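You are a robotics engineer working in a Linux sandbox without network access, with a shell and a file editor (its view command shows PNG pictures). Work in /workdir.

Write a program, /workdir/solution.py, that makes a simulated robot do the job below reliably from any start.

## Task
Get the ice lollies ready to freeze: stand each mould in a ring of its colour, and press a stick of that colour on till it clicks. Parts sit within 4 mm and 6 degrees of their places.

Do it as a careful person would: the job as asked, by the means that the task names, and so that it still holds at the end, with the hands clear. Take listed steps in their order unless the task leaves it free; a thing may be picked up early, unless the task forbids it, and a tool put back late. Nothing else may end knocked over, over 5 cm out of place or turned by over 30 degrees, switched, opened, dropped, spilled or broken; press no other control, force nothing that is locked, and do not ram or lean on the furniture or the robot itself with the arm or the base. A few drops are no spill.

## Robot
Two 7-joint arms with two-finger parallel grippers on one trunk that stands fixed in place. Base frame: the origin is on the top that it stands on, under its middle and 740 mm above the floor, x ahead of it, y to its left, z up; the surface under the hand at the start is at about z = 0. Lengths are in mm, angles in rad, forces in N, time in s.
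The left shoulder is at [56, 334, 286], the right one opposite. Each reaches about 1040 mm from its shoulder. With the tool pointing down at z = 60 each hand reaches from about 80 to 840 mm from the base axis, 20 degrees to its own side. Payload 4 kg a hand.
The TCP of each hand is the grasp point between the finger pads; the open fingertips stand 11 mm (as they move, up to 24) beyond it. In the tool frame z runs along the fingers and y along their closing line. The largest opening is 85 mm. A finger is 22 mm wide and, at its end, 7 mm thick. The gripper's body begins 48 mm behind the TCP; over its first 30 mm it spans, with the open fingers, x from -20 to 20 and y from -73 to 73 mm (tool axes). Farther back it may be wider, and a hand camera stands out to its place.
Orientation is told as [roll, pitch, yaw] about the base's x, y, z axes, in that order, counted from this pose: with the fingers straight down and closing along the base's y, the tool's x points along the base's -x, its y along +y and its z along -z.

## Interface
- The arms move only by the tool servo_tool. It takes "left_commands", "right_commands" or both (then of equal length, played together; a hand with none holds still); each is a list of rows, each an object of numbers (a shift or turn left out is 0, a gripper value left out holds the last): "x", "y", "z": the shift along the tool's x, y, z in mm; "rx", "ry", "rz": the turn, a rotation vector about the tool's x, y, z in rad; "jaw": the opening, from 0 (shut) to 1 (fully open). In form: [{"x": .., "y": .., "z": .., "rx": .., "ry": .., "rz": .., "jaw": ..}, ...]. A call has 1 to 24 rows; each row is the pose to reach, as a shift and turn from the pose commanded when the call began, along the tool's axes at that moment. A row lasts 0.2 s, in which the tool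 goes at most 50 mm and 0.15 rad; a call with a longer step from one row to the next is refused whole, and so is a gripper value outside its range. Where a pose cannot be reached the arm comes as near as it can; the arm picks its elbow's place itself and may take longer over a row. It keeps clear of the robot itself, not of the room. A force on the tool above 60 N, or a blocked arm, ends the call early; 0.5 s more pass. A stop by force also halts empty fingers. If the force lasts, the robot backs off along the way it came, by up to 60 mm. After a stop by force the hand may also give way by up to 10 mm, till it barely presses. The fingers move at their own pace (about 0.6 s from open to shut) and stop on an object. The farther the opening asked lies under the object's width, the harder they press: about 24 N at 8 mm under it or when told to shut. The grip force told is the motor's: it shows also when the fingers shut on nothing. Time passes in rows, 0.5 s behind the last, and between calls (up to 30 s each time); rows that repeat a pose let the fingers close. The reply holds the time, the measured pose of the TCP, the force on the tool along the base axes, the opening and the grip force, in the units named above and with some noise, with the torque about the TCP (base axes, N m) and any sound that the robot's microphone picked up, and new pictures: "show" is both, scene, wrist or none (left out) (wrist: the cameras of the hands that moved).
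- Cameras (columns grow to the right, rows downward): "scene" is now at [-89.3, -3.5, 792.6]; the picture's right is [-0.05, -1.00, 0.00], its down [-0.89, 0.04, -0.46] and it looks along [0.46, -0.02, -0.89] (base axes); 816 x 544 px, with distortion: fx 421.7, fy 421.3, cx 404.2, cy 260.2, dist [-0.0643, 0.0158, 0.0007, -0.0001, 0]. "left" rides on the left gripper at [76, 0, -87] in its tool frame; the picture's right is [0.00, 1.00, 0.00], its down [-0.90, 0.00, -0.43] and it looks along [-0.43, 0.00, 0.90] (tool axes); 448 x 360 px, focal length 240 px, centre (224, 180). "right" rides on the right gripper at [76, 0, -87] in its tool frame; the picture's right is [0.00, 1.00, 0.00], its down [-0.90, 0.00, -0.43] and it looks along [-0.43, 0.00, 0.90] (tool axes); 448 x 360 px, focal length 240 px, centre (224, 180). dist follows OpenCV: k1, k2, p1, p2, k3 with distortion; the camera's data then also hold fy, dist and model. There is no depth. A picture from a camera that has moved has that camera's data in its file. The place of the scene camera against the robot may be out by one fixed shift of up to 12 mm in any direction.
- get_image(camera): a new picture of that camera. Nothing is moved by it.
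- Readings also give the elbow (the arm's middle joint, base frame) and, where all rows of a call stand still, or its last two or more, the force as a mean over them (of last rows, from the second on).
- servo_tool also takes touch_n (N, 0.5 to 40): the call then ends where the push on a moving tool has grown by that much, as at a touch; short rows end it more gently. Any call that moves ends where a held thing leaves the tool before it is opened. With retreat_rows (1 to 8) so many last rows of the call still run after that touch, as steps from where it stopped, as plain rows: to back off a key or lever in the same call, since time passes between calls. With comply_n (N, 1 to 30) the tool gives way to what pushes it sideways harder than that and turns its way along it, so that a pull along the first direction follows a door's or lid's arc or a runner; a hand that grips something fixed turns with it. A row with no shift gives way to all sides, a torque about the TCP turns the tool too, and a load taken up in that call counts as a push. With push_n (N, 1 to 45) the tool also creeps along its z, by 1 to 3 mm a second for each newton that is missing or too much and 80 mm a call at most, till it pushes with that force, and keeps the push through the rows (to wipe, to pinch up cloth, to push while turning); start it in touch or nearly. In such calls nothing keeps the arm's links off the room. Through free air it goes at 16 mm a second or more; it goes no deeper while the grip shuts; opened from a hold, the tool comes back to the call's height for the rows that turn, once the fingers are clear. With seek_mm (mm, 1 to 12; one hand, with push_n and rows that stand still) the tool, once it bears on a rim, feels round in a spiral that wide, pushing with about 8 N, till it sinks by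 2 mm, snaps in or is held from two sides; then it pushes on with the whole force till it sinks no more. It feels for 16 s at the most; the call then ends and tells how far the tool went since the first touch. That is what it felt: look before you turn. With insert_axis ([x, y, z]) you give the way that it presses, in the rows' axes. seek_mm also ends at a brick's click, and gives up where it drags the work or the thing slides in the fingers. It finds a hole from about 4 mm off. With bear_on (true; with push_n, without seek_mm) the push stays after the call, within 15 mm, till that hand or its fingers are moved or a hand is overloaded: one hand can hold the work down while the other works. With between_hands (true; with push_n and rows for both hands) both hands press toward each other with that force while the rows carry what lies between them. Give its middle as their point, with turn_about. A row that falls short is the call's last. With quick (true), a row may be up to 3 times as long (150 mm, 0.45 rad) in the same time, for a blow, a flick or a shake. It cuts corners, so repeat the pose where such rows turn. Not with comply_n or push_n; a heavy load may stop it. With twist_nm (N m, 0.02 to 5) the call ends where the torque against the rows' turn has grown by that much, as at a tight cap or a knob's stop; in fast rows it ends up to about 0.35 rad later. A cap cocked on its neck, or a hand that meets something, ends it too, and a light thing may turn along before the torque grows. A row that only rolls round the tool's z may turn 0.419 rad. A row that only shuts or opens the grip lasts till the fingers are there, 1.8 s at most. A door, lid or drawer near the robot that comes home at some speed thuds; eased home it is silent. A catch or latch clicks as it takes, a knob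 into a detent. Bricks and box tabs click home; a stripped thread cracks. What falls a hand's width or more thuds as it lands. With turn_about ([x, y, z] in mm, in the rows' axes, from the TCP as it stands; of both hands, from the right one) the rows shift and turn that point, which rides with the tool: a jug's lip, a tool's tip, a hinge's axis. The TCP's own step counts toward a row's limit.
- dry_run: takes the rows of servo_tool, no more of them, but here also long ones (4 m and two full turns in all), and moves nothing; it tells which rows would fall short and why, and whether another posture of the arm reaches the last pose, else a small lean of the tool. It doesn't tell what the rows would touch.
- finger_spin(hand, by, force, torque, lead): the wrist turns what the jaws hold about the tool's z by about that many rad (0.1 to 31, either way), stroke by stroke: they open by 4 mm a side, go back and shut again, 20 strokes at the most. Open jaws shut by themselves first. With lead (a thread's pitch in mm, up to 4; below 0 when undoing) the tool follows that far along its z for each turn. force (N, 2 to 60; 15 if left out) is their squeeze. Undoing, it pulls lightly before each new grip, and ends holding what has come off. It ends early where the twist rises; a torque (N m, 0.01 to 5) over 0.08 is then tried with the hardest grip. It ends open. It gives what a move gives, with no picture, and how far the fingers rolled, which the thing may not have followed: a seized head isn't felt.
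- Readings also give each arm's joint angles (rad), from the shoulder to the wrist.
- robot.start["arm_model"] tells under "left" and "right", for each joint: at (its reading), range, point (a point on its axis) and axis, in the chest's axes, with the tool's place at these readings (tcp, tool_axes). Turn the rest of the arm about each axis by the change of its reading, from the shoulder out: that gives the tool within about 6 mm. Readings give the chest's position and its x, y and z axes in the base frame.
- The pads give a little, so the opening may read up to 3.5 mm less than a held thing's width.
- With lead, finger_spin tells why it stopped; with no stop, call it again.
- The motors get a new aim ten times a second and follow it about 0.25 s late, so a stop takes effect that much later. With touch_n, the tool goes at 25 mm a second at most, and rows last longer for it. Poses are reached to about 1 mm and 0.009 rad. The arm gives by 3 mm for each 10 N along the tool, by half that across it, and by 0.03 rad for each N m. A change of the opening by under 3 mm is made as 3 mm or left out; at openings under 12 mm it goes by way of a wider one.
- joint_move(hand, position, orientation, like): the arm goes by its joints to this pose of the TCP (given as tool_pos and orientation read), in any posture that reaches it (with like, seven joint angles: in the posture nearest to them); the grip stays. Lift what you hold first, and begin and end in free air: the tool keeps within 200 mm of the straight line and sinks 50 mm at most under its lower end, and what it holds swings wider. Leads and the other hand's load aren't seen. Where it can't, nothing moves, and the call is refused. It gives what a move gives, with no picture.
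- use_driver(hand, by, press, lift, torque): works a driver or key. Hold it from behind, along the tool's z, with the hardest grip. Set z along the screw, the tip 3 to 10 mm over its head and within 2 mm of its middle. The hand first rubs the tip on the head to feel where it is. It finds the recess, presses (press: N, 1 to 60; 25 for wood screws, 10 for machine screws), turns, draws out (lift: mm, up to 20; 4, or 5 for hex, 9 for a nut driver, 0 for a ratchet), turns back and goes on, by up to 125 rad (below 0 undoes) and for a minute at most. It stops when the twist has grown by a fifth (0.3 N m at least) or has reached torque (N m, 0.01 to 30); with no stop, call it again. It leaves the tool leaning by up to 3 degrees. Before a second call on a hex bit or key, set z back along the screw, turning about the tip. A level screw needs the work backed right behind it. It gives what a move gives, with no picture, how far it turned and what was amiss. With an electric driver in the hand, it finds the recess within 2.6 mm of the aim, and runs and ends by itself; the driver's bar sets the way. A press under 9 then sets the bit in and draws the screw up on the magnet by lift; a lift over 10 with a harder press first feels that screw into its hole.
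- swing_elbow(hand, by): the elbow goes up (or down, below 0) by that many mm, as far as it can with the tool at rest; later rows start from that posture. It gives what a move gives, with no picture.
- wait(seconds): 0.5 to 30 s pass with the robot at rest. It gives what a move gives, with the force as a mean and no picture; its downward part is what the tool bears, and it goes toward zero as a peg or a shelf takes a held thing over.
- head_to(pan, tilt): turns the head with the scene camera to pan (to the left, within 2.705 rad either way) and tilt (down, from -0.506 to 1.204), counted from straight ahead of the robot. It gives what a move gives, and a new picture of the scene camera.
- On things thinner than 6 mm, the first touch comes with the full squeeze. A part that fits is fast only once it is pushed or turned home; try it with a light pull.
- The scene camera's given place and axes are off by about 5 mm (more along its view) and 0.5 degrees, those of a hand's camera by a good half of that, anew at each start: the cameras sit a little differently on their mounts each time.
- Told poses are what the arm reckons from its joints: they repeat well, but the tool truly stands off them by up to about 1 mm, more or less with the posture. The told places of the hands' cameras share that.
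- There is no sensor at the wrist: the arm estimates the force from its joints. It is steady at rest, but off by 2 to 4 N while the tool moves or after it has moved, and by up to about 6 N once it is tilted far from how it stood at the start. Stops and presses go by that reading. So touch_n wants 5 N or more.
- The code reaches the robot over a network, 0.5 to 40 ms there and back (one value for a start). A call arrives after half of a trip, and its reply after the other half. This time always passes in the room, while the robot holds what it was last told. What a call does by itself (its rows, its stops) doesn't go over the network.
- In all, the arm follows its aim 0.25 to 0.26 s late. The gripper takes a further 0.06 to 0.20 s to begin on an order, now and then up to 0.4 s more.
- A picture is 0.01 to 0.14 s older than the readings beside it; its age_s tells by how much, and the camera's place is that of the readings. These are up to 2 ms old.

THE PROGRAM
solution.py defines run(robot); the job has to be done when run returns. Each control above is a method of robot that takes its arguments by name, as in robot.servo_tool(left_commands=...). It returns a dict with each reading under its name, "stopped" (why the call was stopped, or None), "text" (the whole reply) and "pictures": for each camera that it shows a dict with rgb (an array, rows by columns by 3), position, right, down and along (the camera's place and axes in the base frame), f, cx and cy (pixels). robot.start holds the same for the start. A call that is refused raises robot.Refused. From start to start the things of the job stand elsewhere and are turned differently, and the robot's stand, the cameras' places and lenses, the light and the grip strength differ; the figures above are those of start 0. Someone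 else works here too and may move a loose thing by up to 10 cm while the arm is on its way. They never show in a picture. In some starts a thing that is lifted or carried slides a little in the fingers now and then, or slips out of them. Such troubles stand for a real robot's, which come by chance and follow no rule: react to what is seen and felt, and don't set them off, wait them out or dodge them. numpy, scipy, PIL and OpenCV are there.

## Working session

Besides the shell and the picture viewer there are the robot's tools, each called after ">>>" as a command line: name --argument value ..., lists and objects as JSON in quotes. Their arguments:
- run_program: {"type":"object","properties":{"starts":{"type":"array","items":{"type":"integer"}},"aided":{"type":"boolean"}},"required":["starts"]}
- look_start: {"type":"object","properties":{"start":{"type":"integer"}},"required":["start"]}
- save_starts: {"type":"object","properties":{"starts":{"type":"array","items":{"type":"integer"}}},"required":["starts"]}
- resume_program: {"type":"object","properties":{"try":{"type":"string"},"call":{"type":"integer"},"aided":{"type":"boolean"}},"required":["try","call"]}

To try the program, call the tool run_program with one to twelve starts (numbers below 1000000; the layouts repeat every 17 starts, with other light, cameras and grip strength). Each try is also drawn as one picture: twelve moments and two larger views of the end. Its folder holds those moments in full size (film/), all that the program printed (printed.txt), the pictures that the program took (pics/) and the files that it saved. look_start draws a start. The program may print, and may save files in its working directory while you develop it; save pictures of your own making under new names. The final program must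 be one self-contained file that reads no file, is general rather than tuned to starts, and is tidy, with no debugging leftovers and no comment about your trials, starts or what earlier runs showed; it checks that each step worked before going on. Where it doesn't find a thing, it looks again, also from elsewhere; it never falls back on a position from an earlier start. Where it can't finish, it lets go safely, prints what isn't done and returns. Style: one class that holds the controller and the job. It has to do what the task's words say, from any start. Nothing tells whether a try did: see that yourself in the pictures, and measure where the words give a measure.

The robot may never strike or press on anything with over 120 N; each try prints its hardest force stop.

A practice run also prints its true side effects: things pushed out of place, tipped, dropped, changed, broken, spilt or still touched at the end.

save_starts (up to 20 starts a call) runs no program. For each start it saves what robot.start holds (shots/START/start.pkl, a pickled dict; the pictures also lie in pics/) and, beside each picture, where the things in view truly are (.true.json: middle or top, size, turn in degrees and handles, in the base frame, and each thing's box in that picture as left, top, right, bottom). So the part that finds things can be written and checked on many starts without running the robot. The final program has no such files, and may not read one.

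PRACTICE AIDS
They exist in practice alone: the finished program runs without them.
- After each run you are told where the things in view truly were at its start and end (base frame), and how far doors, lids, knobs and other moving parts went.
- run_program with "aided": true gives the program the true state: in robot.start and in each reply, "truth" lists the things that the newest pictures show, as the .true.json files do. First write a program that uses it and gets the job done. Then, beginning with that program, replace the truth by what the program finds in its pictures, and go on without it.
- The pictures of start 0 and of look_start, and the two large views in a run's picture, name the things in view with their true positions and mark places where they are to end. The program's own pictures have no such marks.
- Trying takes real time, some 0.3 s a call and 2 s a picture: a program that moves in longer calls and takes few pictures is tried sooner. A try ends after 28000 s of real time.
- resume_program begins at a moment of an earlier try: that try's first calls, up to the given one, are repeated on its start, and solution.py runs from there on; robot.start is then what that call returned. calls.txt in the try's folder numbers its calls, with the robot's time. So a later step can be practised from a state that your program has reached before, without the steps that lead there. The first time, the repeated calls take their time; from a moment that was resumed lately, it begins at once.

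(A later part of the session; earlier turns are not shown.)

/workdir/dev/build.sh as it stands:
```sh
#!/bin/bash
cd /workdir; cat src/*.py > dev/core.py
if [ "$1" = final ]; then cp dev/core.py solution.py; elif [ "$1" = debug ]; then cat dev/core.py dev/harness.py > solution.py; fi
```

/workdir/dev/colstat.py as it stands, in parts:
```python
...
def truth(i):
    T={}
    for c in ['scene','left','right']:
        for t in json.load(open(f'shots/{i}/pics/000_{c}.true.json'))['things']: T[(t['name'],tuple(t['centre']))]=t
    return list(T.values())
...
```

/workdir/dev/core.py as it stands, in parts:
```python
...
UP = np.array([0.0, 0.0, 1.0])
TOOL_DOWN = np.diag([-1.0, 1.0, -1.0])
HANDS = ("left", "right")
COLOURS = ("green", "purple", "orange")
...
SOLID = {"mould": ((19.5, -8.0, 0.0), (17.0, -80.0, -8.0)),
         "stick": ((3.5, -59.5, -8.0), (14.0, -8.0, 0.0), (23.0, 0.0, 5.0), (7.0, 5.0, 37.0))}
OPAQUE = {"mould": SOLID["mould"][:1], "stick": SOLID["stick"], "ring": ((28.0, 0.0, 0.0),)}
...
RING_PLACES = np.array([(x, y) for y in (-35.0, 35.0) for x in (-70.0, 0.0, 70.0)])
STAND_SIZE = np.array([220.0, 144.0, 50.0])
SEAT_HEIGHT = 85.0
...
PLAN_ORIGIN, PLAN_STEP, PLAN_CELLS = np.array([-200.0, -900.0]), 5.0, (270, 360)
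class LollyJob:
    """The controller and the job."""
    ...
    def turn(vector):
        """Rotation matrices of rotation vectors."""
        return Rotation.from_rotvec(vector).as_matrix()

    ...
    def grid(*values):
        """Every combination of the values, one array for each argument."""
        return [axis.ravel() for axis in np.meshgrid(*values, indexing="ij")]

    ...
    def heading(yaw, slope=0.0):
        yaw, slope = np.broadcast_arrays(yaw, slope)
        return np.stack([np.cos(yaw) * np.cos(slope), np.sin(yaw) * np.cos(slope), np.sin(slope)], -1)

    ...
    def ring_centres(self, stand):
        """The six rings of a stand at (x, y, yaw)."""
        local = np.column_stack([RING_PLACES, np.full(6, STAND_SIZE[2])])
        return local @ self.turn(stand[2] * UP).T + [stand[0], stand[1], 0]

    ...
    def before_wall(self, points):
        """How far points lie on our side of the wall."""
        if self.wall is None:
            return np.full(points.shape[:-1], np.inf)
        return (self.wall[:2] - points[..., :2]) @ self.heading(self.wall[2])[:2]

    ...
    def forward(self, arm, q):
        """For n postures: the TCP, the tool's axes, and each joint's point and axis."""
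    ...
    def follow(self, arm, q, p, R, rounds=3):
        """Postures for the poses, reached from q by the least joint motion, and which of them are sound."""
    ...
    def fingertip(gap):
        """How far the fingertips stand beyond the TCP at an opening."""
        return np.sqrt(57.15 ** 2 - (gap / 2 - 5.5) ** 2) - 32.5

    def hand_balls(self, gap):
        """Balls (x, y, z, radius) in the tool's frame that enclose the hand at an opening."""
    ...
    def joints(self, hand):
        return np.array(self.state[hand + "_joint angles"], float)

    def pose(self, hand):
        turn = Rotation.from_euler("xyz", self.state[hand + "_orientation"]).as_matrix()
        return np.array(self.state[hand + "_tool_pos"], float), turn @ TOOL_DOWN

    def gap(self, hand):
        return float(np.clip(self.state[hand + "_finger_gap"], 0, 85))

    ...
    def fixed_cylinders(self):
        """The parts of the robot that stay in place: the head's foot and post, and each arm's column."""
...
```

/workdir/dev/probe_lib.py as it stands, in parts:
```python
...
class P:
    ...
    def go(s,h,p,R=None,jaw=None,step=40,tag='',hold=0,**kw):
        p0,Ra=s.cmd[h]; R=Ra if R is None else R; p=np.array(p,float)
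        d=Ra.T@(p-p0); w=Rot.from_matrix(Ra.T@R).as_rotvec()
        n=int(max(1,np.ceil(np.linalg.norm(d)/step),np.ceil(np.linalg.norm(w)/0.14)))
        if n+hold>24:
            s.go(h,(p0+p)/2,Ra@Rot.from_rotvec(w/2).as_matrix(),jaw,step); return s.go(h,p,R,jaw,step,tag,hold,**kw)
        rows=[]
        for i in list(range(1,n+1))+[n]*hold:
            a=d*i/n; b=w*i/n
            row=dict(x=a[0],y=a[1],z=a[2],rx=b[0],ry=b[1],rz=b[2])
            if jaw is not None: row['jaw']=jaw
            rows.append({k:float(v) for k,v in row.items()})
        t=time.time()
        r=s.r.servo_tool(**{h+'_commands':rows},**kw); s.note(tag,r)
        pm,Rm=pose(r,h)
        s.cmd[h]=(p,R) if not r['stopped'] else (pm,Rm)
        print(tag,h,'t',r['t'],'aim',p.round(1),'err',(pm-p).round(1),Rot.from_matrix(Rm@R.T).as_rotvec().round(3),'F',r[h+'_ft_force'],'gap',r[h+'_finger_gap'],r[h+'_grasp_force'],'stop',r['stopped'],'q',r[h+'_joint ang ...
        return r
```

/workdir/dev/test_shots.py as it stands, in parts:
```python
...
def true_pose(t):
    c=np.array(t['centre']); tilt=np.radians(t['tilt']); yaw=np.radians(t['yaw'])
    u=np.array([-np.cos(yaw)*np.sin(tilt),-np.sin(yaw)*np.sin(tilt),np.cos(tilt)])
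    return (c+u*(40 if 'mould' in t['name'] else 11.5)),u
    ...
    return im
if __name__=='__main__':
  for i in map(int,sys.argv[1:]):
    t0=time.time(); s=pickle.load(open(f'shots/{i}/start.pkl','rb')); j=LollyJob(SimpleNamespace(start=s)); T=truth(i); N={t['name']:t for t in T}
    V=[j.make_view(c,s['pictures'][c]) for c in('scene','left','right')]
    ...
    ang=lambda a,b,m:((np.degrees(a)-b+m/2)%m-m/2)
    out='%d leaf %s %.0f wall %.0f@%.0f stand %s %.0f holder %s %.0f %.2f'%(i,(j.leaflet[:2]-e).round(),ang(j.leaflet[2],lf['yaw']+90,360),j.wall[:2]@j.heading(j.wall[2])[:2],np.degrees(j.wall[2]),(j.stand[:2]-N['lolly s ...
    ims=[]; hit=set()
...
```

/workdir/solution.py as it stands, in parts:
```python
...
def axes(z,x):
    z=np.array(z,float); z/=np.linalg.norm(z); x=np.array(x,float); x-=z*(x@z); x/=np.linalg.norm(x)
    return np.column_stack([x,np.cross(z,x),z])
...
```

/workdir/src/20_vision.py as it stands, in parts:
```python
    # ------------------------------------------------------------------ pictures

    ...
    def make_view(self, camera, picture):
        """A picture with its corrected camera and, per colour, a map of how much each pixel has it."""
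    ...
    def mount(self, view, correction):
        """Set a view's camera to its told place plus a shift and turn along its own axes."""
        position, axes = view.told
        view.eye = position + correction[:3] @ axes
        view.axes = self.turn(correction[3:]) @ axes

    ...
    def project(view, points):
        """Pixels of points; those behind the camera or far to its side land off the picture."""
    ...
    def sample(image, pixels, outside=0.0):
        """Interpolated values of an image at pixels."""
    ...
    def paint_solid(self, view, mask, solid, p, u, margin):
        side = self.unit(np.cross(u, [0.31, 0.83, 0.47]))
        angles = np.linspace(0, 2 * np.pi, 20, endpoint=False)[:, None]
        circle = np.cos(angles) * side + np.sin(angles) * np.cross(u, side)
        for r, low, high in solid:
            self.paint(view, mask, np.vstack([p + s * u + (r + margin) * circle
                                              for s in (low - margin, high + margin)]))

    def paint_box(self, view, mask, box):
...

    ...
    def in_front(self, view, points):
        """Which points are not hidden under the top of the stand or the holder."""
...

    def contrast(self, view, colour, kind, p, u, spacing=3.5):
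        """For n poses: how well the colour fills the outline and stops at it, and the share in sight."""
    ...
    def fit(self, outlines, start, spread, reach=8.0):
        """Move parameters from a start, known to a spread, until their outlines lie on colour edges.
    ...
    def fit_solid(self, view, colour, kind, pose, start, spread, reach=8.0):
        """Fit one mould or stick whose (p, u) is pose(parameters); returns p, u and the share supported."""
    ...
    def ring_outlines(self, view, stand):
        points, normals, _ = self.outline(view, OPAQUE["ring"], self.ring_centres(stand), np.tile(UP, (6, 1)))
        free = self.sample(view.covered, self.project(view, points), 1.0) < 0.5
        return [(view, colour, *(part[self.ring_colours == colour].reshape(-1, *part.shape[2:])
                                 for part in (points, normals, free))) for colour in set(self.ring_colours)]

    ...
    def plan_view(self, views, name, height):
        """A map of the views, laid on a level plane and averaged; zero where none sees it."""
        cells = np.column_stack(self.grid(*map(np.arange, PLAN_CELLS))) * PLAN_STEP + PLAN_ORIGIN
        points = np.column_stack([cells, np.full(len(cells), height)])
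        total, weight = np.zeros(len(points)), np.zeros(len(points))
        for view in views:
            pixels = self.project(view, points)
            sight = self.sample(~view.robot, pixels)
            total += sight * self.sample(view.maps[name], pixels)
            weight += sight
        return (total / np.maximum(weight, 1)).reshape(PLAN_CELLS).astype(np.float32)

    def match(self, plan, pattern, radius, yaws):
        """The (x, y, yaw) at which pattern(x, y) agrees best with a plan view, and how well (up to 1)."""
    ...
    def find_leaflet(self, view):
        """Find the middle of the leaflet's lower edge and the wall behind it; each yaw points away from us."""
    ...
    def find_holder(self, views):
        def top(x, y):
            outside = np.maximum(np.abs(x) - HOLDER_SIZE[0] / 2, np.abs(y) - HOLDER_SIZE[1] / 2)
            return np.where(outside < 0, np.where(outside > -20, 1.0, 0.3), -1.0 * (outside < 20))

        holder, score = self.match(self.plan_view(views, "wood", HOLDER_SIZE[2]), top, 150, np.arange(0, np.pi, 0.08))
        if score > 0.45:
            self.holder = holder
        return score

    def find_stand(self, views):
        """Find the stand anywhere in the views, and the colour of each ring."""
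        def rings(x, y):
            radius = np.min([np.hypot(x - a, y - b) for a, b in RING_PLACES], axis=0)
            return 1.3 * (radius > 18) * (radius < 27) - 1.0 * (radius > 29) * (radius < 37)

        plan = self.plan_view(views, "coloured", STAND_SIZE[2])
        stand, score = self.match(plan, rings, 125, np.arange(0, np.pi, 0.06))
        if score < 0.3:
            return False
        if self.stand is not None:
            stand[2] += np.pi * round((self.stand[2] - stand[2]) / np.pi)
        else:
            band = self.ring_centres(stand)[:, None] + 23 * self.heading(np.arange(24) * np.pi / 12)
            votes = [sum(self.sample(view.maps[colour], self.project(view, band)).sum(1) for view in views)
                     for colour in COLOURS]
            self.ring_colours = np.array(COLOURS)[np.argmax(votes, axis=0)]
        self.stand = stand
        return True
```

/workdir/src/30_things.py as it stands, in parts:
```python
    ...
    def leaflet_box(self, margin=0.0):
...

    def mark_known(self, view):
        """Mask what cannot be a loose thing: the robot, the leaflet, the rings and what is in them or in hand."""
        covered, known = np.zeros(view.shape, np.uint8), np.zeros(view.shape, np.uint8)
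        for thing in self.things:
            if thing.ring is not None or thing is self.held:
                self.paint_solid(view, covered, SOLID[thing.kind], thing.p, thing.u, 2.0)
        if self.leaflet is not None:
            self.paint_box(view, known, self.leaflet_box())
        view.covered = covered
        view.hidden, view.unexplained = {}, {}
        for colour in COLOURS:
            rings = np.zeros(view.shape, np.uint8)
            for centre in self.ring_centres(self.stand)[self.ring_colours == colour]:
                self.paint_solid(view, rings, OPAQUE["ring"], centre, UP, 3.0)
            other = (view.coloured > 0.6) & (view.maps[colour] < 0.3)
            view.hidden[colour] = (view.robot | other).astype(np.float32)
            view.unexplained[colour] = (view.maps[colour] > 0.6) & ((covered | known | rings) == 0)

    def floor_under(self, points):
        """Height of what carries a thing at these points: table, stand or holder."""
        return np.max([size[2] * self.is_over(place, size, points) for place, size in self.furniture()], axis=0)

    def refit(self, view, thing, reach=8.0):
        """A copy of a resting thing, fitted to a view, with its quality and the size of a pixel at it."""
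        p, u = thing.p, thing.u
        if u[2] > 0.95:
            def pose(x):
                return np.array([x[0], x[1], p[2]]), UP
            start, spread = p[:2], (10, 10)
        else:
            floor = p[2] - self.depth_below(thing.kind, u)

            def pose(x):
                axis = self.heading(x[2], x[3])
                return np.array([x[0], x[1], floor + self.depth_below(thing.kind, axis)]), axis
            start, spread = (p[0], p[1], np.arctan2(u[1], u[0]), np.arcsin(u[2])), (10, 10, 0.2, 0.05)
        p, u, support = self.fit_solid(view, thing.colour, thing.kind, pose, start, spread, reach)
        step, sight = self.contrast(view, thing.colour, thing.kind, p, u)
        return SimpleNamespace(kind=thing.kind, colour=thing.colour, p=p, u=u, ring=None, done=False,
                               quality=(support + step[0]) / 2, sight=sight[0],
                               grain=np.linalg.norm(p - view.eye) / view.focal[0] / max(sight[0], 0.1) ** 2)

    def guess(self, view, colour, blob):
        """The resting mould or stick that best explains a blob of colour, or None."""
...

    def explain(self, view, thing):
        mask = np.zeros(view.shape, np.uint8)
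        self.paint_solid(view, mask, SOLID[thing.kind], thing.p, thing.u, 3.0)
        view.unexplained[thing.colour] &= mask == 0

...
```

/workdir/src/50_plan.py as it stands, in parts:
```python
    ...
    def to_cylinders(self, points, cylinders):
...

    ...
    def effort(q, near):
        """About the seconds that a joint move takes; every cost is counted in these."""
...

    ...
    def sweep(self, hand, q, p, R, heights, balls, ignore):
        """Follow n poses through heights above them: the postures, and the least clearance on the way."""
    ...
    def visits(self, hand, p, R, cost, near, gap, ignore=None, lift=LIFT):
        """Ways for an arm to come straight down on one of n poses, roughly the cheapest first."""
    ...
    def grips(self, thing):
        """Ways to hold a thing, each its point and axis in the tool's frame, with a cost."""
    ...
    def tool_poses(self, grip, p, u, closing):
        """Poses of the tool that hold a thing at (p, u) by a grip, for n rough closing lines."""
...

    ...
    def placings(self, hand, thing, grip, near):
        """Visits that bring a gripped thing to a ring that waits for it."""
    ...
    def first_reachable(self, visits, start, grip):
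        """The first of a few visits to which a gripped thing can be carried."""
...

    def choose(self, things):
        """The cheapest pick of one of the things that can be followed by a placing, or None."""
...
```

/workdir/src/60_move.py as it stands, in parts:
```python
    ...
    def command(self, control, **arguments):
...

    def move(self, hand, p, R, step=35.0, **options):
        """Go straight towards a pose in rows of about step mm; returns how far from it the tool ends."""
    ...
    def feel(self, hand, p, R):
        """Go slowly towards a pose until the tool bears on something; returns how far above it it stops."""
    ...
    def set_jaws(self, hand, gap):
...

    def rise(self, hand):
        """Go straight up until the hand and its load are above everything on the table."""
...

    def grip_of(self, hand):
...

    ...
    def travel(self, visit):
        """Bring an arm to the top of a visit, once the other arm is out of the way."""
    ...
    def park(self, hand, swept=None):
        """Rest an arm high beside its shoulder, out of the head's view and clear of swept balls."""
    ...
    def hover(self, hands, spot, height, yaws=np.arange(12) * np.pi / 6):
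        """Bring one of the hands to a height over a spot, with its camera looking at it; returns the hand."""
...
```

```bash
cd /workdir && python - <<'E'
def sub(f,a,b):
    s=open(f).read(); assert s.count(a)==1,(f,a,s.count(a)); open(f,'w').write(s.replace(a,b))
f='src/20_vision.py'
sub(f,'''        cells = np.column_stack(self.grid(*map(np.arange, PLAN_CELLS))) * PLAN_STEP + PLAN_ORIGIN
        points = np.column_stack([cells, np.full(len(cells), height)])
''','''        points = np.column_stack([self.cells, np.full(len(self.cells), height)])
''')
sub(f,'''            cells = np.column_stack(self.grid(*map(np.arange, PLAN_CELLS))) * PLAN_STEP + PLAN_ORIGIN
            behind = ((cells - leaflet[:2])''','''            behind = ((self.cells - leaflet[:2])''')
sub(f,'''            self.holder = holder
        return score
''','''            self.holder = holder
''')
s=open(f).read(); i=s.index('    def find_stand(')
s=s[:i]+'''    def find_stand(self, views):
        """Where the stand is, looked for anywhere in the views, or None."""
        def rings(x, y):
            radius = np.min([np.hypot(x - a, y - b) for a, b in RING_PLACES], axis=0)
            return 1.3 * (radius > 18) * (radius < 27) - 1.0 * (radius > 29) * (radius < 37)

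        plan = self.plan_view(views, "coloured", STAND_SIZE[2])
        stand, score = self.match(plan, rings, 125, np.arange(0, np.pi, 0.06))
        if self.stand is not None:
            stand[2] += np.pi * round((self.stand[2] - stand[2]) / np.pi)
        return stand if score > 0.3 else None

    def read_ring_colours(self, view):
        band = self.ring_centres(self.stand)[:, None] + 23 * self.heading(np.arange(24) * np.pi / 12)
        votes = [self.sample(view.maps[colour], self.project(view, band)).sum(1) for colour in COLOURS]
        self.ring_colours = np.array(COLOURS)[np.argmax(votes, axis=0)]
'''
open(f,'w').write(s)
sub(f,'''for part in (points, normals, free))) for colour in set(self.ring_colours)]''','''for part in (points, normals, free))) for colour in sorted(set(self.ring_colours))]''')
f='src/30_things.py'
s=open(f).read(); i=s.index('    def mark_known('); k=s.index('    def floor_under(')
s=s[:i]+'''    def mark_known(self, view, but=None):
        """Mask what cannot be a loose thing: the robot, the leaflet, the rings and what is in them or in hand."""
        covered, known = np.zeros(view.shape, np.uint8), np.zeros(view.shape, np.uint8)
        slack = 4.0 if view.camera == "scene" else 2.0
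        for thing in self.things:
            if thing is not but and not any(thing is other for other in self.loose()):
                self.paint_solid(view, covered, SOLID[thing.kind], thing.p, thing.u, slack)
        if self.leaflet is not None:
            self.paint_box(view, known, self.leaflet_box())
        view.covered = (covered > 0) | view.robot
        view.hidden, view.unexplained = {}, {}
        for colour in COLOURS:
            rings = np.zeros(view.shape, np.uint8)
            for centre in self.ring_centres(self.stand)[self.ring_colours == colour]:
                self.paint_solid(view, rings, OPAQUE["ring"], centre, UP, slack + 1)
            other = (view.coloured > 0.6) & (view.maps[colour] < 0.3)
            view.hidden[colour] = (view.covered | other).astype(np.float32)
            view.unexplained[colour] = (view.maps[colour] > 0.6) & ((covered | known | rings) == 0)

'''+s[k:]
i=s.index('    def explain(')
s=s[:i]+'''    def silhouette(self, view, thing, margin):
        mask = np.zeros(view.shape, np.uint8)
        self.paint_solid(view, mask, SOLID[thing.kind], thing.p, thing.u, margin)
        return mask > 0

    def explain(self, view, thing):
        view.unexplained[thing.colour] &= ~self.silhouette(view, thing, 3.0)

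    def detect(self, view):
        """The moulds and sticks that account for the colour still unexplained in a view."""
        found = []
        for colour in COLOURS:
            untried = np.ones(view.shape, bool)
            for _ in range(3):
                pending = (view.unexplained[colour] & untried).astype(np.uint8)
                joined = cv2.morphologyEx(pending, cv2.MORPH_CLOSE, np.ones((3, 3)))
                _, labels, stats, _ = cv2.connectedComponentsWithStats(joined)
                for label in np.flatnonzero(stats[:, cv2.CC_STAT_AREA] > 25)[1:]:
                    blob = (labels == label) & view.unexplained[colour]
                    thing = self.guess(view, colour, blob) if blob.sum() > 20 else None
                    if thing is None or any(np.linalg.norm(thing.p - other.p) < 20 for other in found):
                        untried &= ~blob
                    else:
                        self.explain(view, thing)
                        found.append(thing)
        return found
'''
open(f,'w').write(s)
sub(f,'''p=p, u=u, ring=None, done=False,
''','''p=p, u=u, view=view,
''')
E
cat > src/35_world.py <<'E'

    # ------------------------------------------------------------------ what is where

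    def resting(self):
        return [thing for thing in self.things if not self.load or thing is not self.load.thing]

    def loose(self):
        return [thing for thing in self.resting() if thing.ring is None]

    def seated(self, kind, ring):
        return next((thing for thing in self.things if thing.kind == kind and thing.ring == ring), None)

    def seat(self, ring):
        """Where the point of a mould or stick belongs at a ring."""
        return np.append(self.ring_centres(self.stand)[ring, :2], SEAT_HEIGHT)

    def open_rings(self, kind, colour):
        """The rings that are ready for a mould or a stick of a colour."""
        return [ring for ring in np.flatnonzero(self.ring_colours == colour)
                if not self.seated(kind, ring) and (kind == "mould" or self.seated("mould", ring))]

    def surplus(self, kind, colour):
        """How many more things of a kind and colour are known than there are rings for."""
        known = sum(thing.kind == kind and thing.colour == colour for thing in self.things)
        return known - np.count_nonzero(self.ring_colours == colour)

    def forget(self, thing):
        self.things = [other for other in self.things if other is not thing]

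    def near(self, spot, radius):
        return np.linalg.norm(self.cells - spot[:2], axis=1) < radius

    def take_view(self, camera):
        if self.load:
            p, R = self.pose(self.load.hand)
            self.load.thing.p, self.load.thing.u = p + R @ self.load.grip.p, R @ self.load.grip.u
        return self.make_view(camera, self.robot.get_image(camera=camera)["pictures"][camera])

    def look(self, camera):
        """Take a picture and bring the stand and the loose things up to date with it."""
        view = self.take_view(camera)
        self.track_stand(view)
        if camera == "scene":
            self.find_holder([view])
        self.track_things(view)
        return view

    def fit_stand(self, view, start):
        """The stand fitted to a view, and the share and number of its visible outline points that agree."""
        stand, support = self.fit(lambda x: self.ring_outlines(view, x), start, (5, 5, 0.05))
        in_sight = sum(usable.sum() for *_, usable in self.ring_outlines(view, stand))
        return stand, support / max(in_sight, 1), in_sight

    def track_stand(self, view):
        self.mark_known(view)
        stand, agreement, in_sight = self.fit_stand(view, self.stand)
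        view.shows_stand = False
        if in_sight < 40:
            return
        if agreement < 0.4:
            moved = self.find_stand([view])
            if moved is None or np.linalg.norm(moved[:2] - self.stand[:2]) > 150:
                return
            stand, agreement, in_sight = self.fit_stand(view, moved)
        view.shows_stand = agreement > 0.4
        close = np.linalg.norm(self.seat(0) - view.eye) < 450
        if view.shows_stand and (close or np.linalg.norm(stand[:2] - self.stand[:2]) > 12):
            self.stand = stand
            for thing in self.things:
                if thing.ring is not None:
                    thing.p = self.seat(thing.ring)

    def track_things(self, view):
        """Confirm the known things in a view, add the new ones, and forget those that have gone."""
        self.mark_known(view)
        unsure = []
        for thing in self.loose():
            if self.contrast(view, thing.colour, thing.kind, thing.p, thing.u)[1][0] < 0.5:
                self.explain(view, thing)
                continue
            fitted = self.refit(view, thing)
            if fitted.quality < 0.6 or fitted.grain < 0.4 * thing.grain:
                unsure.append((thing, fitted))
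                continue
            self.explain(view, fitted)
            if fitted.grain < 1.5 * thing.grain or np.linalg.norm(fitted.p - thing.p) > 2 + 3 * fitted.grain:
                vars(thing).update(vars(fitted))
            thing.view = view
        for found in self.detect(view):
            shape = self.silhouette(view, found, 0.0)
            same = [thing for thing, _ in unsure if thing.colour == found.colour and thing.view is not view
                    and (shape & self.silhouette(view, thing, 0.0)).sum() > 0.3 * shape.sum()]
            if same:
                vars(same[0]).update(vars(found))
            else:
                self.things.append(SimpleNamespace(**vars(found), ring=None, clicked=False, failures=0))
        for thing, fitted in unsure:
            if thing.view is view:
                continue
            shape = self.silhouette(view, thing, 0.0) & (view.hidden[thing.colour] == 0)
            if (shape & view.unexplained[thing.colour]).sum() < 0.08 * shape.sum():
                self.forget(thing)
            elif fitted.quality > 0.6:
                vars(thing).update(vars(fitted))
                self.explain(view, thing)
        points = np.column_stack([self.cells, np.full(len(self.cells), 25.0)])
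        pixels = self.project(view, points)
        stray = cv2.erode(np.any(list(view.unexplained.values()), axis=0).astype(np.uint8), np.ones((3, 3)))
        self.doubt *= 1 - 0.9 * self.sample(~view.covered, pixels) * self.in_front(view, points)
        self.doubt += 40 * self.sample(stray, pixels)

    def check_load(self):
        """Raise if the thing in hand is no longer between the fingers."""
        if self.load:
            hand, thing = self.load.hand, self.load.thing
            if abs(self.gap(hand) + 1 - GRIP_WIDTH[thing.kind]) > 4.5:
                self.load = None
                self.forget(thing)
                self.doubt[self.near(self.pose(hand)[0], 120)] += 5
                raise RuntimeError(f"the {thing.colour} {thing.kind} is not in the fingers")

    def refit_grip(self, view):
        """See how the load sits in the fingers: the pads leave it free to slide and to turn between them."""
        thing, grip = self.load.thing, self.load.grip
        p, R = self.pose(self.load.hand)

        def pose(x):
            return p + R @ [x[0], 0, x[1]], R @ [np.sin(x[2]), 0, -np.cos(x[2])]

        self.mark_known(view, but=thing)
        start = grip.p[0], grip.p[2], np.arctan2(grip.u[0], -grip.u[2])
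        thing.p, thing.u, support = self.fit_solid(view, thing.colour, thing.kind, pose, start, (3, 3, 0.05), 6.0)
        self.load.grip = SimpleNamespace(kind=grip.kind, p=(thing.p - p) @ R * [1, 0, 1], u=thing.u @ R * [1, 0, 1])
        return support
E
cat > src/70_job.py <<'E'

    # ------------------------------------------------------------------ getting one's bearings

    def find_furniture(self):
        """Find the leaflet, the wall and the stand, moving the arms and the head if they are not in view."""
        view = self.make_view("scene", self.robot.start["pictures"]["scene"])
        pan, tilt = self.state["head pan, tilt"]
        for swing in (0.0, 0.45, -0.45, None):
            if self.leaflet is None:
                self.find_leaflet(view)
            if self.stand is None:
                self.stand = self.find_stand([view])
            if self.stand is not None:
                self.read_ring_colours(view)
                if all(np.count_nonzero(self.ring_colours == colour) == 2 for colour in COLOURS):
                    return
                self.stand = None
            if swing is not None:
                for hand in HANDS:
                    self.park(hand)
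                self.command("head_to", pan=pan + swing, tilt=tilt)
                view = self.take_view("scene")
        raise RuntimeError("the stand was not found")

    def fit_mount(self, views, spread, stand_spread):
        """Fit a camera's place on its mount, together with the stand, to views of the rings."""
        def outlines(x):
            for view in views:
                self.mount(view, x[3:])
            return [part for view in views for part in self.ring_outlines(view, x[:3])]

        for view in views:
            self.mark_known(view)
        start = np.append(self.stand, np.zeros(6))
        values, support = self.fit(outlines, start, np.concatenate([stand_spread, np.repeat(spread, 3)]), 12.0)
        if support < 0.5 * sum(usable.sum() for *_, usable in outlines(values)):
            return False
        self.stand, self.correction[views[0].camera] = values[:3], values[3:]
        return True

    def calibrate(self, hand):
        """Find how a hand's camera truly sits, by looking at the stand from three sides."""
        self.hover([hand], self.stand, 290.0)
        views = [self.take_view(hand)]
        stand = self.find_stand(views)
        if stand is not None:
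            self.stand = stand
            self.read_ring_colours(views[0])
        for height in (190.0, 230.0):
            ahead = -self.pose(hand)[1][:, 0]
            if len(views) == 1:
                spin = 1.4 * np.sign(self.joints(hand)[6] * self.arms[hand].axes[6, 2])
            self.hover([hand], self.stand, height, np.arctan2(ahead[1], ahead[0]) + spin * np.array([1.0, 1.15]))
            views.append(self.take_view(hand))
        if not self.fit_mount(views, (4.0, 0.007), (10.0, 10.0, 0.1)):
            raise RuntimeError(f"the {hand} camera's views of the stand do not agree")

    def get_bearings(self):
        self.find_furniture()
        for hand in HANDS:
            for _ in range(3):
                if self.attempt(self.calibrate, hand):
                    break
        for hand in HANDS:
            self.attempt(self.park, hand)
        view = self.take_view("scene")
        self.fit_mount([view], (8.0, 0.008), (0.1, 0.1, 0.001))
        self.mount(view, self.correction["scene"])
        self.find_leaflet(view)
        self.look("scene")

    def search(self):
        """Look with a hand at the place on the table that is most in doubt."""
        extra = [thing for thing in self.loose() if self.surplus(thing.kind, thing.colour) > 0 and not thing.failures]
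        if extra:
            suspect = max(extra, key=lambda thing: thing.grain / thing.quality ** 2)
            suspect.failures += 1
            spot = suspect.p
        else:
            on_table = ((np.abs(self.cells - [410, 0]) < [470, 680]).all(1) & (self.before_wall(self.cells) > 30)
                        & (self.to_cylinders(np.pad(self.cells, ((0, 0), (0, 1))), self.fixed_cylinders()) > 20))
            doubt = cv2.GaussianBlur((self.doubt * on_table).reshape(PLAN_CELLS), (0, 0), 8).ravel()
            spot = self.cells[(doubt * on_table).argmax()]
        try:
            hand = self.hover(HANDS, spot, 250.0)
            self.look(hand)
            self.look("scene")
        finally:
            self.doubt[self.near(spot, 130)] *= 0.02

    # ------------------------------------------------------------------ the job

    def aim(self, visit, p, u, grip, ignore):
        """Correct a visit for a thing that is, or belongs, at (p, u), and line the hand up over it."""
        hand = visit.hand
        p, R = (part[0] for part in self.tool_poses(grip, p, u, visit.R[:, 1]))
        if np.linalg.norm(p - visit.p) > 30 or Rotation.from_matrix(R @ visit.R.T).magnitude() > 0.4:
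            raise RuntimeError("the hand's goal has moved")
        height = self.pose(hand)[0][2] - p[2]
        _, clearance = self.sweep(hand, self.joints(hand)[None], p[None], R[None], np.linspace(height, 0, 6),
                                  self.hand_balls(visit.gap), ignore)
        if clearance[0] < TIGHT / 2:
            raise RuntimeError("the way down is not free")
        visit.p, visit.R = p, R
        self.go(hand, p + height * UP, R)

    def take(self, pick):
        """Take a thing, looking at it from above and again from close by."""
        hand, thing = pick.hand, pick.thing
        thing.failures += 1
        self.set_jaws(hand, pick.gap)
        self.travel(pick)
        for height in (50.0, None):
            if self.look(hand) is not thing.view or thing.kind != pick.grip.kind:
                if thing.failures > 3:
                    self.forget(thing)
                raise RuntimeError(f"the {thing.colour} {thing.kind} is not where it was")
            self.aim(pick, thing.p, thing.u, pick.grip, thing)
            if height:
                self.go(hand, pick.p + height * UP, pick.R)
        if self.feel(hand, pick.p, pick.R) > 3:
            raise RuntimeError(f"the hand met something on its way to the {thing.colour} {thing.kind}")
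        self.set_jaws(hand, SHUT[thing.kind])
        self.load = SimpleNamespace(hand=hand, thing=thing, grip=pick.grip, pick=pick, tries=0)
        self.check_load()
        self.move(hand, pick.p + LIFT * UP, pick.R)
        self.check_load()
        thing.failures = 0

    def mouth(self, view, ring):
        """The middle of the mouth of the mould in a ring, as a view shows it."""
        mould = self.seated("mould", ring)
        self.mark_known(view, but=mould)
        fitted = self.refit(view, mould, 5.0)
        if fitted.quality < 0.4 or np.linalg.norm(fitted.p - mould.p) > 5:
            return mould.p
        return fitted.p

    def place(self):
        """Carry the load to a ring of its colour and put it in."""
        hand, thing = self.load.hand, self.load.thing
        self.load.tries += 1
        self.refit_grip(self.take_view(hand))
        start, grip = self.joints(hand), self.load.grip
        placing = self.first_reachable(self.placings(hand, thing, grip, start), start, grip)
        thing.failures += 1
        if placing is None:
            raise RuntimeError(f"the {thing.colour} {thing.kind} cannot be brought to a ring")
        self.travel(placing)
        for height in (72.0, None):
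            view = self.look(hand)
            self.refit_grip(view)
            goal = self.seat(placing.ring) if thing.kind == "mould" else self.mouth(view, placing.ring)
            self.aim(placing, goal, UP, self.load.grip, thing)
            if height:
                self.go(hand, placing.p + height * UP, placing.R)
            self.check_load()
        if thing.kind == "mould":
            self.insert_mould(placing)
        else:
            self.insert_stick(placing)
        self.set_jaws(hand, placing.gap)
        self.load = None
        thing.ring, thing.p, thing.u, thing.failures = placing.ring, self.seat(placing.ring), UP, 0
        self.rise(hand)
        self.look("scene")

    def insert_mould(self, placing):
        short = self.feel(placing.hand, placing.p - 8 * UP, placing.R) - 8
        self.check_load()
        if short > 12:
            raise RuntimeError("the mould does not go into its ring")

    def heard_click(self):
        return any(line.startswith("heard") and ("snap" in line or "click" in line)
                   for line in self.state["text"].splitlines())

    def insert_stick(self, placing):
        hand, stick = placing.hand, self.load.thing
        self.move(hand, placing.p - 8 * UP, placing.R, step=5.0, touch_n=7.0)
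        stick.clicked = self.heard_click()
        self.check_load()
        if self.pose(hand)[0][2] - placing.p[2] > 4.5:
            raise RuntimeError("the stick does not go into its mould")
        self.push(hand, placing.p, placing.R, stick, (15.0, 28.0))

    def push(self, hand, p, R, stick, forces):
        """Press down past a pose, harder each time, until the stick clicks."""
        for force in forces:
            if not stick.clicked:
                self.move(hand, p - (4 + 0.4 * force) * UP, R, step=1.5, touch_n=force)
                stick.clicked = self.heard_click()

    def press(self, stick):
        """Press a seated stick home from above with the shut fingertips."""
        stick.failures += 1
        R = self.turn(np.arange(12)[:, None] * np.pi / 6 * UP) @ TOOL_DOWN
        p = np.tile(stick.p + (SOLID["stick"][-1][2] + self.fingertip(0.0)) * UP, (len(R), 1))
        options = [self.visits(hand, p, R, np.zeros(len(R)), self.joints(hand), 0.0, stick, 50.0) for hand in HANDS]
        visit = next(heapq.merge(*options, key=lambda visit: visit.cost), None)
        if visit is None:
            raise RuntimeError(f"no hand can press the {stick.colour} stick")
        self.set_jaws(visit.hand, 0.0)
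        self.travel(visit)
        self.look(visit.hand)
        p = np.append(stick.p[:2], visit.p[2])
        self.go(visit.hand, p + 10 * UP, visit.R)
        self.push(visit.hand, p, visit.R, stick, (20.0, 35.0, 40.0))
        stick.clicked = True
        self.go(visit.hand, p + 50 * UP, visit.R)

    def put_back(self):
        """Set the load down where it was taken from."""
        hand, thing, pick = self.load.hand, self.load.thing, self.load.pick
        self.travel(pick)
        self.feel(hand, pick.p - 2 * UP, pick.R)
        self.set_jaws(hand, pick.gap)
        thing.p, thing.u = pick.p + pick.R @ pick.grip.p, pick.R @ pick.grip.u
        self.load = None
        self.rise(hand)

    def inspect(self):
        """Look at the stand from above; whatever is not seen in its place counts as not done."""
        view = self.look(self.hover(HANDS, self.stand, 280.0))

    def undone(self):
        jobs = []
        for ring, colour in enumerate(self.ring_colours):
            stick = self.seated("stick", ring)
            if not self.seated("mould", ring):
                jobs.append(f"one {colour} ring has no mould")
            elif not stick or not stick.clicked:
                jobs.append(f"one {colour} mould has no stick clicked on")
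        return jobs

    def attempt(self, step, *arguments):
        """Run a step; if it fails, say why, bring the hands up and return False."""
        try:
            step(*arguments)
            return True
        except RuntimeError as trouble:
            print(f"{step.__name__}: {trouble}")
        for hand in HANDS:
            if not self.grip_of(hand) and self.state[hand + "_grasp_force"] > 5:
                self.set_jaws(hand, min(self.gap(hand) + 22, FULL_OPENING))
            self.rise(hand)
        return False

    def next_pick(self):
        for kind in KINDS:
            pick = self.choose([thing for thing in self.loose() if thing.kind == kind and thing.failures < 7
                                and self.open_rings(kind, thing.colour)])
            if pick:
                return pick
        return None

    def work(self):
        """Do whatever is next until nothing is left to do or to try."""
        searches = 0
        for _ in range(120):
            unpressed = [thing for thing in self.things if thing.kind == "stick" and thing.ring is not None
                         and not thing.clicked and thing.failures < 3]
            if self.load:
                self.attempt(self.place if self.load.tries < 4 else self.put_back)
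            elif unpressed:
                self.attempt(self.press, unpressed[0])
            elif not self.undone():
                self.attempt(self.inspect)
                if not self.undone():
                    return
            elif searches < 8 and any(self.surplus(kind, colour) < 0 for kind in KINDS for colour in COLOURS):
                searches += 1
                self.attempt(self.search)
            elif pick := self.next_pick():
                self.attempt(self.take, pick)
            elif searches < 30:
                searches += 1
                self.attempt(self.search)
            else:
                return

    def run(self):
        if self.attempt(self.get_bearings):
            self.work()
        if self.load:
            self.attempt(self.put_back)
        for hand in HANDS:
            self.attempt(self.park, hand)
        for job in self.undone() if self.stand is not None else ["nothing was put into the stand"]:
            print("Not done:", job)


def run(robot):
    LollyJob(robot).run()
E
dev/build.sh; python -c "
import sys; sys.path.insert(0,'dev'); import core"; wc -l dev/core.py
cat > dev/fake.py <<'E'
"""Kinematic stand-in for the robot, with the true things, to test planning alone."""
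import sys; sys.path.insert(0,'dev')
from core import *; import pickle, time, copy
from colstat import truth
from test_shots import true_pose
class Refused(Exception): pass
class Fake:
    Refused=Refused
    def __init__(s,start): s.start=start; s.j=None; s.q={h:np.array(start[h+'_joint angles']) for h in HANDS}; s.gap={h:85. for h in HANDS}; s.t=0; s.hops=0
    def reply(s,**k):
        r={'stopped':None,'text':'heard: snap','t':s.t}
        for h in HANDS:
            p,R=s.j.forward(s.j.arms[h],s.q[h][None])[:2]
            r[h+'_tool_pos']=p[0]; r[h+'_orientation']=Rotation.from_matrix(R[0]@TOOL_DOWN).as_euler('xyz'); r[h+'_joint angles']=s.q[h]; r[h+'_finger_gap']=s.gap[h]; r[h+'_grasp_force']=0
        r.update(k); return r
    def joint_move(s,hand,position,orientation,like):
        s.t+=.5+3*np.abs(s.q[hand]-like).max(); s.q[hand]=np.array(like); s.hops+=1; return s.reply()
    def servo_tool(s,touch_n=None,**k):
        (key,rows),=k.items(); h=key.split('_')[0]; arm=s.j.arms[h]
        p,R=(a[0] for a in s.j.forward(arm,s.q[h][None])[:2]); s.t+=.5+.2*len(rows)
        for r in rows:
            if 'jaw' in r: s.gap[h]={28:38.,0:14.}.get(round(r['jaw']*85),r['jaw']*85); continue
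            q,ok=s.j.follow(arm,s.q[h][None],(p+R@[r['x'],r['y'],r['z']])[None],(R@s.j.turn([r['rx'],r['ry'],r['rz']]))[None],4)
            if ok[0]: s.q[h]=q[0]
        return s.reply()
class Job(LollyJob):
    verbose=False
    def look(s,c):
        v=object()
        for t in s.things: t.view=v
        return v
    def take_view(s,c): return None
    def refit_grip(s,v): pass
    def mouth(s,v,ring): return s.seat(ring)
    def search(s): s.nsearch+=1
    def take(s,pick):
        s.note='%s %s %s %s b%d e%.0f cost %.1f'%(pick.hand[0],pick.thing.colour,pick.thing.kind,pick.thing.p.round(),round(np.degrees(np.arctan2(pick.grip.u[0],-pick.grip.u[2]))),0,pick.cost); s.worst=max(s.worst,pick.cost)
        super().take(pick)
    def insert_mould(s,pl):
        s.worst=max(s.worst,pl.cost)
        if s.verbose: print('  ',s.note,'-> ring',pl.ring,'cost %.1f'%pl.cost,'t %.0f'%s.robot.t,'cpu %.0f'%(time.time()-s.t0))
        super().insert_mould(pl)
    def insert_stick(s,pl): s.insert_mould(pl); s.load.thing.clicked=True
def setup(i):
    s=pickle.load(open(f'shots/{i}/start.pkl','rb')); f=Fake(s); j=Job(f); f.j=j; j.nsearch=0; j.worst=0; j.t0=time.time()
    v=j.make_view('scene',s['pictures']['scene']); j.find_leaflet(v); j.stand=j.find_stand([v]); j.read_ring_colours(v)
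    T={}
    for k in range(i%17,77,17):
        for t in truth(k): T[(t['name'],tuple(t['centre']))]=t
    for t in T.values():
        n=t['name']; c=t['centre']
        if n=='lolly stand': y=np.radians(t['yaw']); j.stand=np.array([c[0],c[1],y+np.pi*round((j.stand[2]-y)/np.pi)])
        elif n=='stick holder': j.holder=np.array([c[0],c[1],np.radians(t['yaw'])])
        elif n[-5:] in KINDS:
            p,u=true_pose(t)
            if not any(np.linalg.norm(p-o.p)<15 for o in j.things): j.things.append(SimpleNamespace(kind=n[-5:],colour=n.split()[0],p=p,u=u,ring=None,clicked=False,failures=0,grain=1,quality=1,view=None))
    return j
def play(j,tag):
    for h in HANDS: j.attempt(j.park,h)
    j.work()
    for h in HANDS: j.attempt(j.park,h)
    print(tag,'n',len(j.things),'undone',j.undone(),[(t.kind,t.p.round(),t.u.round(2)) for t in j.loose()],'sim %.0f hops %d worst %.0f cpu %.0f'%(j.robot.t,j.robot.hops,j.worst,time.time()-j.t0),flush=True)
if __name__=='__main__':
    Job.verbose='-v' in sys.argv
    for i in [int(a) for a in sys.argv[1:] if a!='-v']: play(setup(i),i)
E
export OMP_NUM_THREADS=1 OPENBLAS_NUM_THREADS=1; timeout 500 python dev/fake.py -v 0
```

```text
1431 dev/core.py
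   l green mould [535. 195.  80.] b0 e0 cost 2.6 -> ring 1 cost 2.5 t 26 cpu 1
   l purple mould [493.  96.  80.] b0 e0 cost 1.1 -> ring 4 cost 2.4 t 49 cpu 2
   l orange mould [428. 201.  80.] b0 e0 cost 1.9 -> ring 2 cost 3.6 t 73 cpu 2
   l green mould [218.  44.  80.] b0 e0 cost 3.2 -> ring 5 cost 2.0 t 95 cpu 2
   r orange mould [198. 207.  80.] b0 e0 cost 5.9 -> ring 3 cost 4.2 t 129 cpu 2
   l purple mould [351. 415.  80.] b-15 e0 cost 5.7 -> ring 0 cost 6.0 t 159 cpu 3
   l purple stick [ 210. -132.   23.] b-75 e0 cost 8.2 -> ring 4 cost 8.6 t 186 cpu 3
   l green stick [ 216. -295.   23.] b-75 e0 cost 7.7 -> ring 5 cost 8.6 t 215 cpu 4
   r orange stick [155. 113.  23.] b75 e0 cost 13.7 -> ring 2 cost 10.6 t 251 cpu 4
   r purple stick [ 462. -303.   23.] b90 e0 cost 15.0 -> ring 0 cost 9.1 t 279 cpu 4
   r orange stick [ 505. -202.   23.] b-75 e0 cost 12.4 -> ring 3 cost 33.1 t 310 cpu 5
0 n 12 undone ['one green mould has no stick clicked on'] [('stick', array([ 360., -450.,   23.]), array([-0.97, -0.22,  0.  ]))] sim 324 hops 39 worst 33 cpu 7/workdir/dev/core.py:1286: UserWarning: Gimbal lock detected. Setting third angle to zero since it is not possible to uniquely determine all angles.
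  self.travel(placing)
/workdir/dev/core.py:1024: UserWarning: Gimbal lock detected. Setting third angle to zero since it is not possible to uniquely determine all angles.
  self.state = getattr(self.robot, control)(**arguments)
```

```bash
cd /workdir && cat > /tmp/feas.py <<'E'
import sys; sys.path.insert(0,'dev')
from fake import *
for i in map(int,sys.argv[1:]):
    j=setup(i); j.things=[]
    for r in range(6):
        for k in KINDS: j.things.append(SimpleNamespace(kind=k,colour=j.ring_colours[r],p=j.seat(r),u=UP,ring=r,failures=0))
    print('layout',i,'stand',j.stand.round(1),'holder',j.holder.round(1),'leaf',j.leaflet.round(1))
    G=j.grips(SimpleNamespace(kind='stick',u=np.array([1,0,0.])))[::2]
    for r in range(6):
        t=j.seated('stick',r); t.ring=None; out=''
        for h in HANDS:
            out+=' | '
            for g in G:
                best=None
                for v in itertools.islice(j.placings(h,t,g,j.joints(h)),30):
                    c=v.cost-j.effort(v.top,j.joints(h)); best=c if best is None else min(best,c)
                out+=' --' if best is None else '%3d'%best
        t.ring=r; print('  ',j.seat(r)[:2].round(),out)
E
export OMP_NUM_THREADS=1 OPENBLAS_NUM_THREADS=1; (python /tmp/feas.py 0 1 2 3 > /tmp/o1.txt & python /tmp/feas.py 7 10 13 16 > /tmp/o2.txt; wait); cat /tmp/o1.txt /tmp/o2.txt
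```

```text
layout 0 stand [350.   12.    1.6] holder [ 340.  -270.    -1.6] leaf [590. -55.   0.]
   [385. -58.]  |  -- -- 24  1  1  1  2  1  1  1 24 40 -- |  33  2  2  1  1  1  2  1  1  1  2  2  4
   [385.  12.]  |  -- -- 24  2  1  1  2  1  1  2 24 -- -- |  -- -- 24  1  1  1  2  1  1  1 24 -- --
   [385.  82.]  |  32  2  2  1  1  1  2  1  1  1  2  2  3 |  -- -- 24  1  1  1  2  1  1  1 24 -- --
   [315. -58.]  |  34  3  2  1  1  1  2  1  1  1  2  3 19 |  -- 27  7  2  1  1  2  1  1  2  7  6 --
   [315.  12.]  |  -- 27  3  2  1  1  2  1  1  2  3 27 -- |  --  4  3  2  1  1  2  1  1  2  3  4 --
   [315.  82.]  |  33  5  7  2  1  1  2  1  1  2  6  5 29 |  35  3  2  1  1  1  2  1  1  1  2  3  9
layout 1 stand [300.  -50.    1.6] holder [ 290.  -320.    -1.6] leaf [ 5.25e+02 -2.00e+01  1.00e-01]
   [ 335. -120.]  |  -- -- 23  1  1  1  2  1  1  1 23 -- -- |  33  2  2  1  1  1  2  1  1  1  2  2  4
   [335. -50.]  |  -- -- 29  1  1  1  2  1  1  1 29 -- -- |  -- -- 23  3  1  1  2  1  1  3 23 -- --
   [335.  20.]  |  32  2  2  1  1  1  2  1  1  1  2  2  3 |  -- -- 23  1  1  1  2  1  1  1 23 -- --
   [ 265. -120.]  |  34  5  2  1  1  1  2  1  1  1  2  5  5 |  -- -- 14  2  1  1  6  1  1  2 14 12 --
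   [265. -50.]  |  35 15  3  2  1  1  2  1  1  2  3 12 30 |  -- -- 23  2  1  1  2  1  1  2 23 27 --
   [265.  20.]  |  42 14 14  2  1  1  2  1  1  2 14 14 38 |  35 14  2  1  1  1  2  1  1  1  2 14  5
layout 2 stand [406.  72.   0.] holder [ 340.  -270.    -1.6] leaf [585.  -75.    6.2]
   [337.  35.]  |  36  2  2  1  1  1  2  1  1  1  2  2  7 |  --  3  2  1  1  1  2  1  1  1  2  3 --
   [407.  37.]  |  -- 15 10  1  1  1  2  1  1  1 10 15 -- |  32  2  2  1  1  1  2  1  1  1  2  2 20
   [477.  39.]  |  -- 16 12  1  1  1  2  1  1  1 12 16 -- |  32  2  2  1  1  1  2  1  1  1  2  2  4
   [335. 105.]  |  42  3  3  2  1  1  2  1  1  2  3  3 12 |  32  3  2  1  1  1  2  1  1  1  2  3  8
   [405. 107.]  |  32  2  2  2  1  1  2  1  1  2  2  2  3 |  -- -- 29  1  1  1  2  1  1  1 29 -- --
   [475. 109.]  |  32  2  2  1  1  1  2  1  1  1  2  2  3 |  -- -- 29  1  1  1  2  1  1  1 29 -- --
layout 3 stand [300.   50.    1.6] holder [ 291.  -214.    -1.5] leaf [4.95e+02 1.25e+02 1.00e-01]
   [335. -20.]  |  -- -- 28  1  1  1  3  1  1  1 28 -- -- |  33  2  2  1  1  1  2  1  1  1  2  2  4
   [335.  50.]  |  -- -- 30  3  1  2  3  1  1  3 30 -- -- |  -- -- 23  1  1  1  2  1  1  1 23 -- --
   [335. 120.]  |  32  2  2  1  1  1  2  1  1  1  2  2  3 |  -- -- 29  1  1  1  2  1  1  1 29 -- --
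   [265. -20.]  |  35 14  2  1  1  1  2  1  1  1  2 14  5 |  -- -- 15  2  1  1  2  1  1  2 14 14 --
   [265.  50.]  |  -- -- 23  2  1  1  2  1  1  2 23 27 -- |  35 15  3  2  1  1  2  1  1  2  3 12 30
   [265. 120.]  |  40 12 14  2  1  1  6  1  1  2 14 11 35 |  34  5  2  1  1  1  2  1  1  1  2  5  5
layout 7 stand [ 435. -167.    3.] holder [ 340.  -470.    -1.6] leaf [ 575. -165.    0.]
   [ 508. -140.]  |  32  2  2  1  1  1  6  1  1  1  2  2  4 |  --  6  5  1  1  1  2  1  1  1  5  6 --
   [ 439. -132.]  |  32  2  2  1  1  1  2  1  1  1  2  2  4 |  --  6  5  1  1  1  2  1  1  1  5  6 --
   [ 369. -125.]  |  32  2  2  1  1  1  2  1  1  1  2  2  4 |  33  2  2  1  1  1  2  1  1  1  2  2  4
   [ 501. -209.]  |  -- -- --  1  1  1 --  1  1  1 -- -- -- |  33  2  2  1  1  1  2  1  1  1  2  2  4
   [ 431. -202.]  |  -- -- --  1  1  1  6  1  1  1 -- -- -- |  --  3  2  1  1  1  2  1  1  1  2  2 --
   [ 362. -194.]  |  32  2  2  1  1  1  2  1  1  1  2  2  9 |  --  4  4  1  1  1  2  1  1  1  4  2 --
layout 10 stand [ 343.  -217.     1.5] holder [ 340.  -470.    -1.6] leaf [ 550. -250.    0.]
   [ 376. -288.]  |  -- -- 29  3  1  1 --  1  1  1 29 -- -- |  --  5  2  1  1  1  3  1  1  1  2  3 --
   [ 378. -218.]  |  -- -- 29  1  1  1  2  1  1  1 29 -- -- |  -- -- 35  1  1  1  2  1  1  1 35 -- --
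   [ 380. -148.]  |  32  2  2  1  1  1  2  1  1  1  2  2  3 |  43  5  4  2  1  1  2  1  1  2  4  5 14
   [ 306. -286.]  |  -- 19 17  4  1  1 15  1  1  1 17 19 -- |  -- --  3  3  1  1 12  2  2  1  3  3 --
   [ 308. -216.]  |  35  4  2  1  1  1  2  1  1  1  2  4 26 |  -- -- 31  1  1  1  9  1  2  2 31 -- --
   [ 310. -146.]  |  32  3  2  1  1  1  2  1  1  1  2  3  7 |  33  2  2  1  1  1  3  1  1  1  2  2  4
layout 13 stand [356.  102.    2.7] holder [720. -10.   0.] leaf [500.  255.    1.6]
   [434. 107.]  |  -- --  9  1  1  1  2  1  1  1  9 -- -- |  --  6  6  2  1  1  2  1  1  2  6  6 --
   [370. 134.]  |  -- -- --  2  1  1  2  1  1  2 -- -- -- |  -- -- --  2  1  1  2  1  1  2 -- -- --
   [305. 162.]  |  -- -- --  2  1  1  5  1  1  2 -- -- -- |  --  9  7  3  1  1  2  1  1  2  7  9 --
   [407.  42.]  |  34  4  2  1  1  1  2  1  1  1  2  4  7 |  32  2  2  1  1  1  2  1  1  1  2  2  3
   [342.  70.]  |  39  3  2  1  1  1  2  1  1  1  2  3 12 |  -- 16 14  2  1  1  2  1  1  2 14 15 --
   [278.  97.]  |  41  4  2  1  1  1  2  1  1  1  2  4 18 |  35 11  3  1  1  1  2  1  1  1  3 11  5
layout 16 stand [423.   37.    1.4] holder [ 340.  -270.    -1.6] leaf [620.  75.   0.]
   [445. -38.]  |  -- --  9  1  1  1  2  1  1  1  9 12 -- |  32  2  2  1  1  1  2  1  1  1  2  2  3
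   [457.  31.]  |  -- -- --  1  1  1  2  1  1  1 -- -- -- |  -- -- --  1  1  1  2  1  1  1 -- -- --
   [470. 100.]  |  32  2  2  1  1  1  2  1  1  1  2  2  4 |  -- -- --  1  1  1  2  1  1  1 -- -- --
   [376. -26.]  |  32  2  2  1  1  1  2  1  1  1  2  2  9 |  --  3  2  1  1  1  2  1  1  1  2  3 --
   [389.  43.]  |  -- 11 10  1  1  1  2  1  1  1 10 11 -- |  32  2  2  1  1  1  2  1  1  1  2  2  4
   [401. 112.]  |  32  2  2  1  1  1  2  1  1  1  2  2  3 |  32  2  2  1  1  1  2  1  1  1  2  2 11
```

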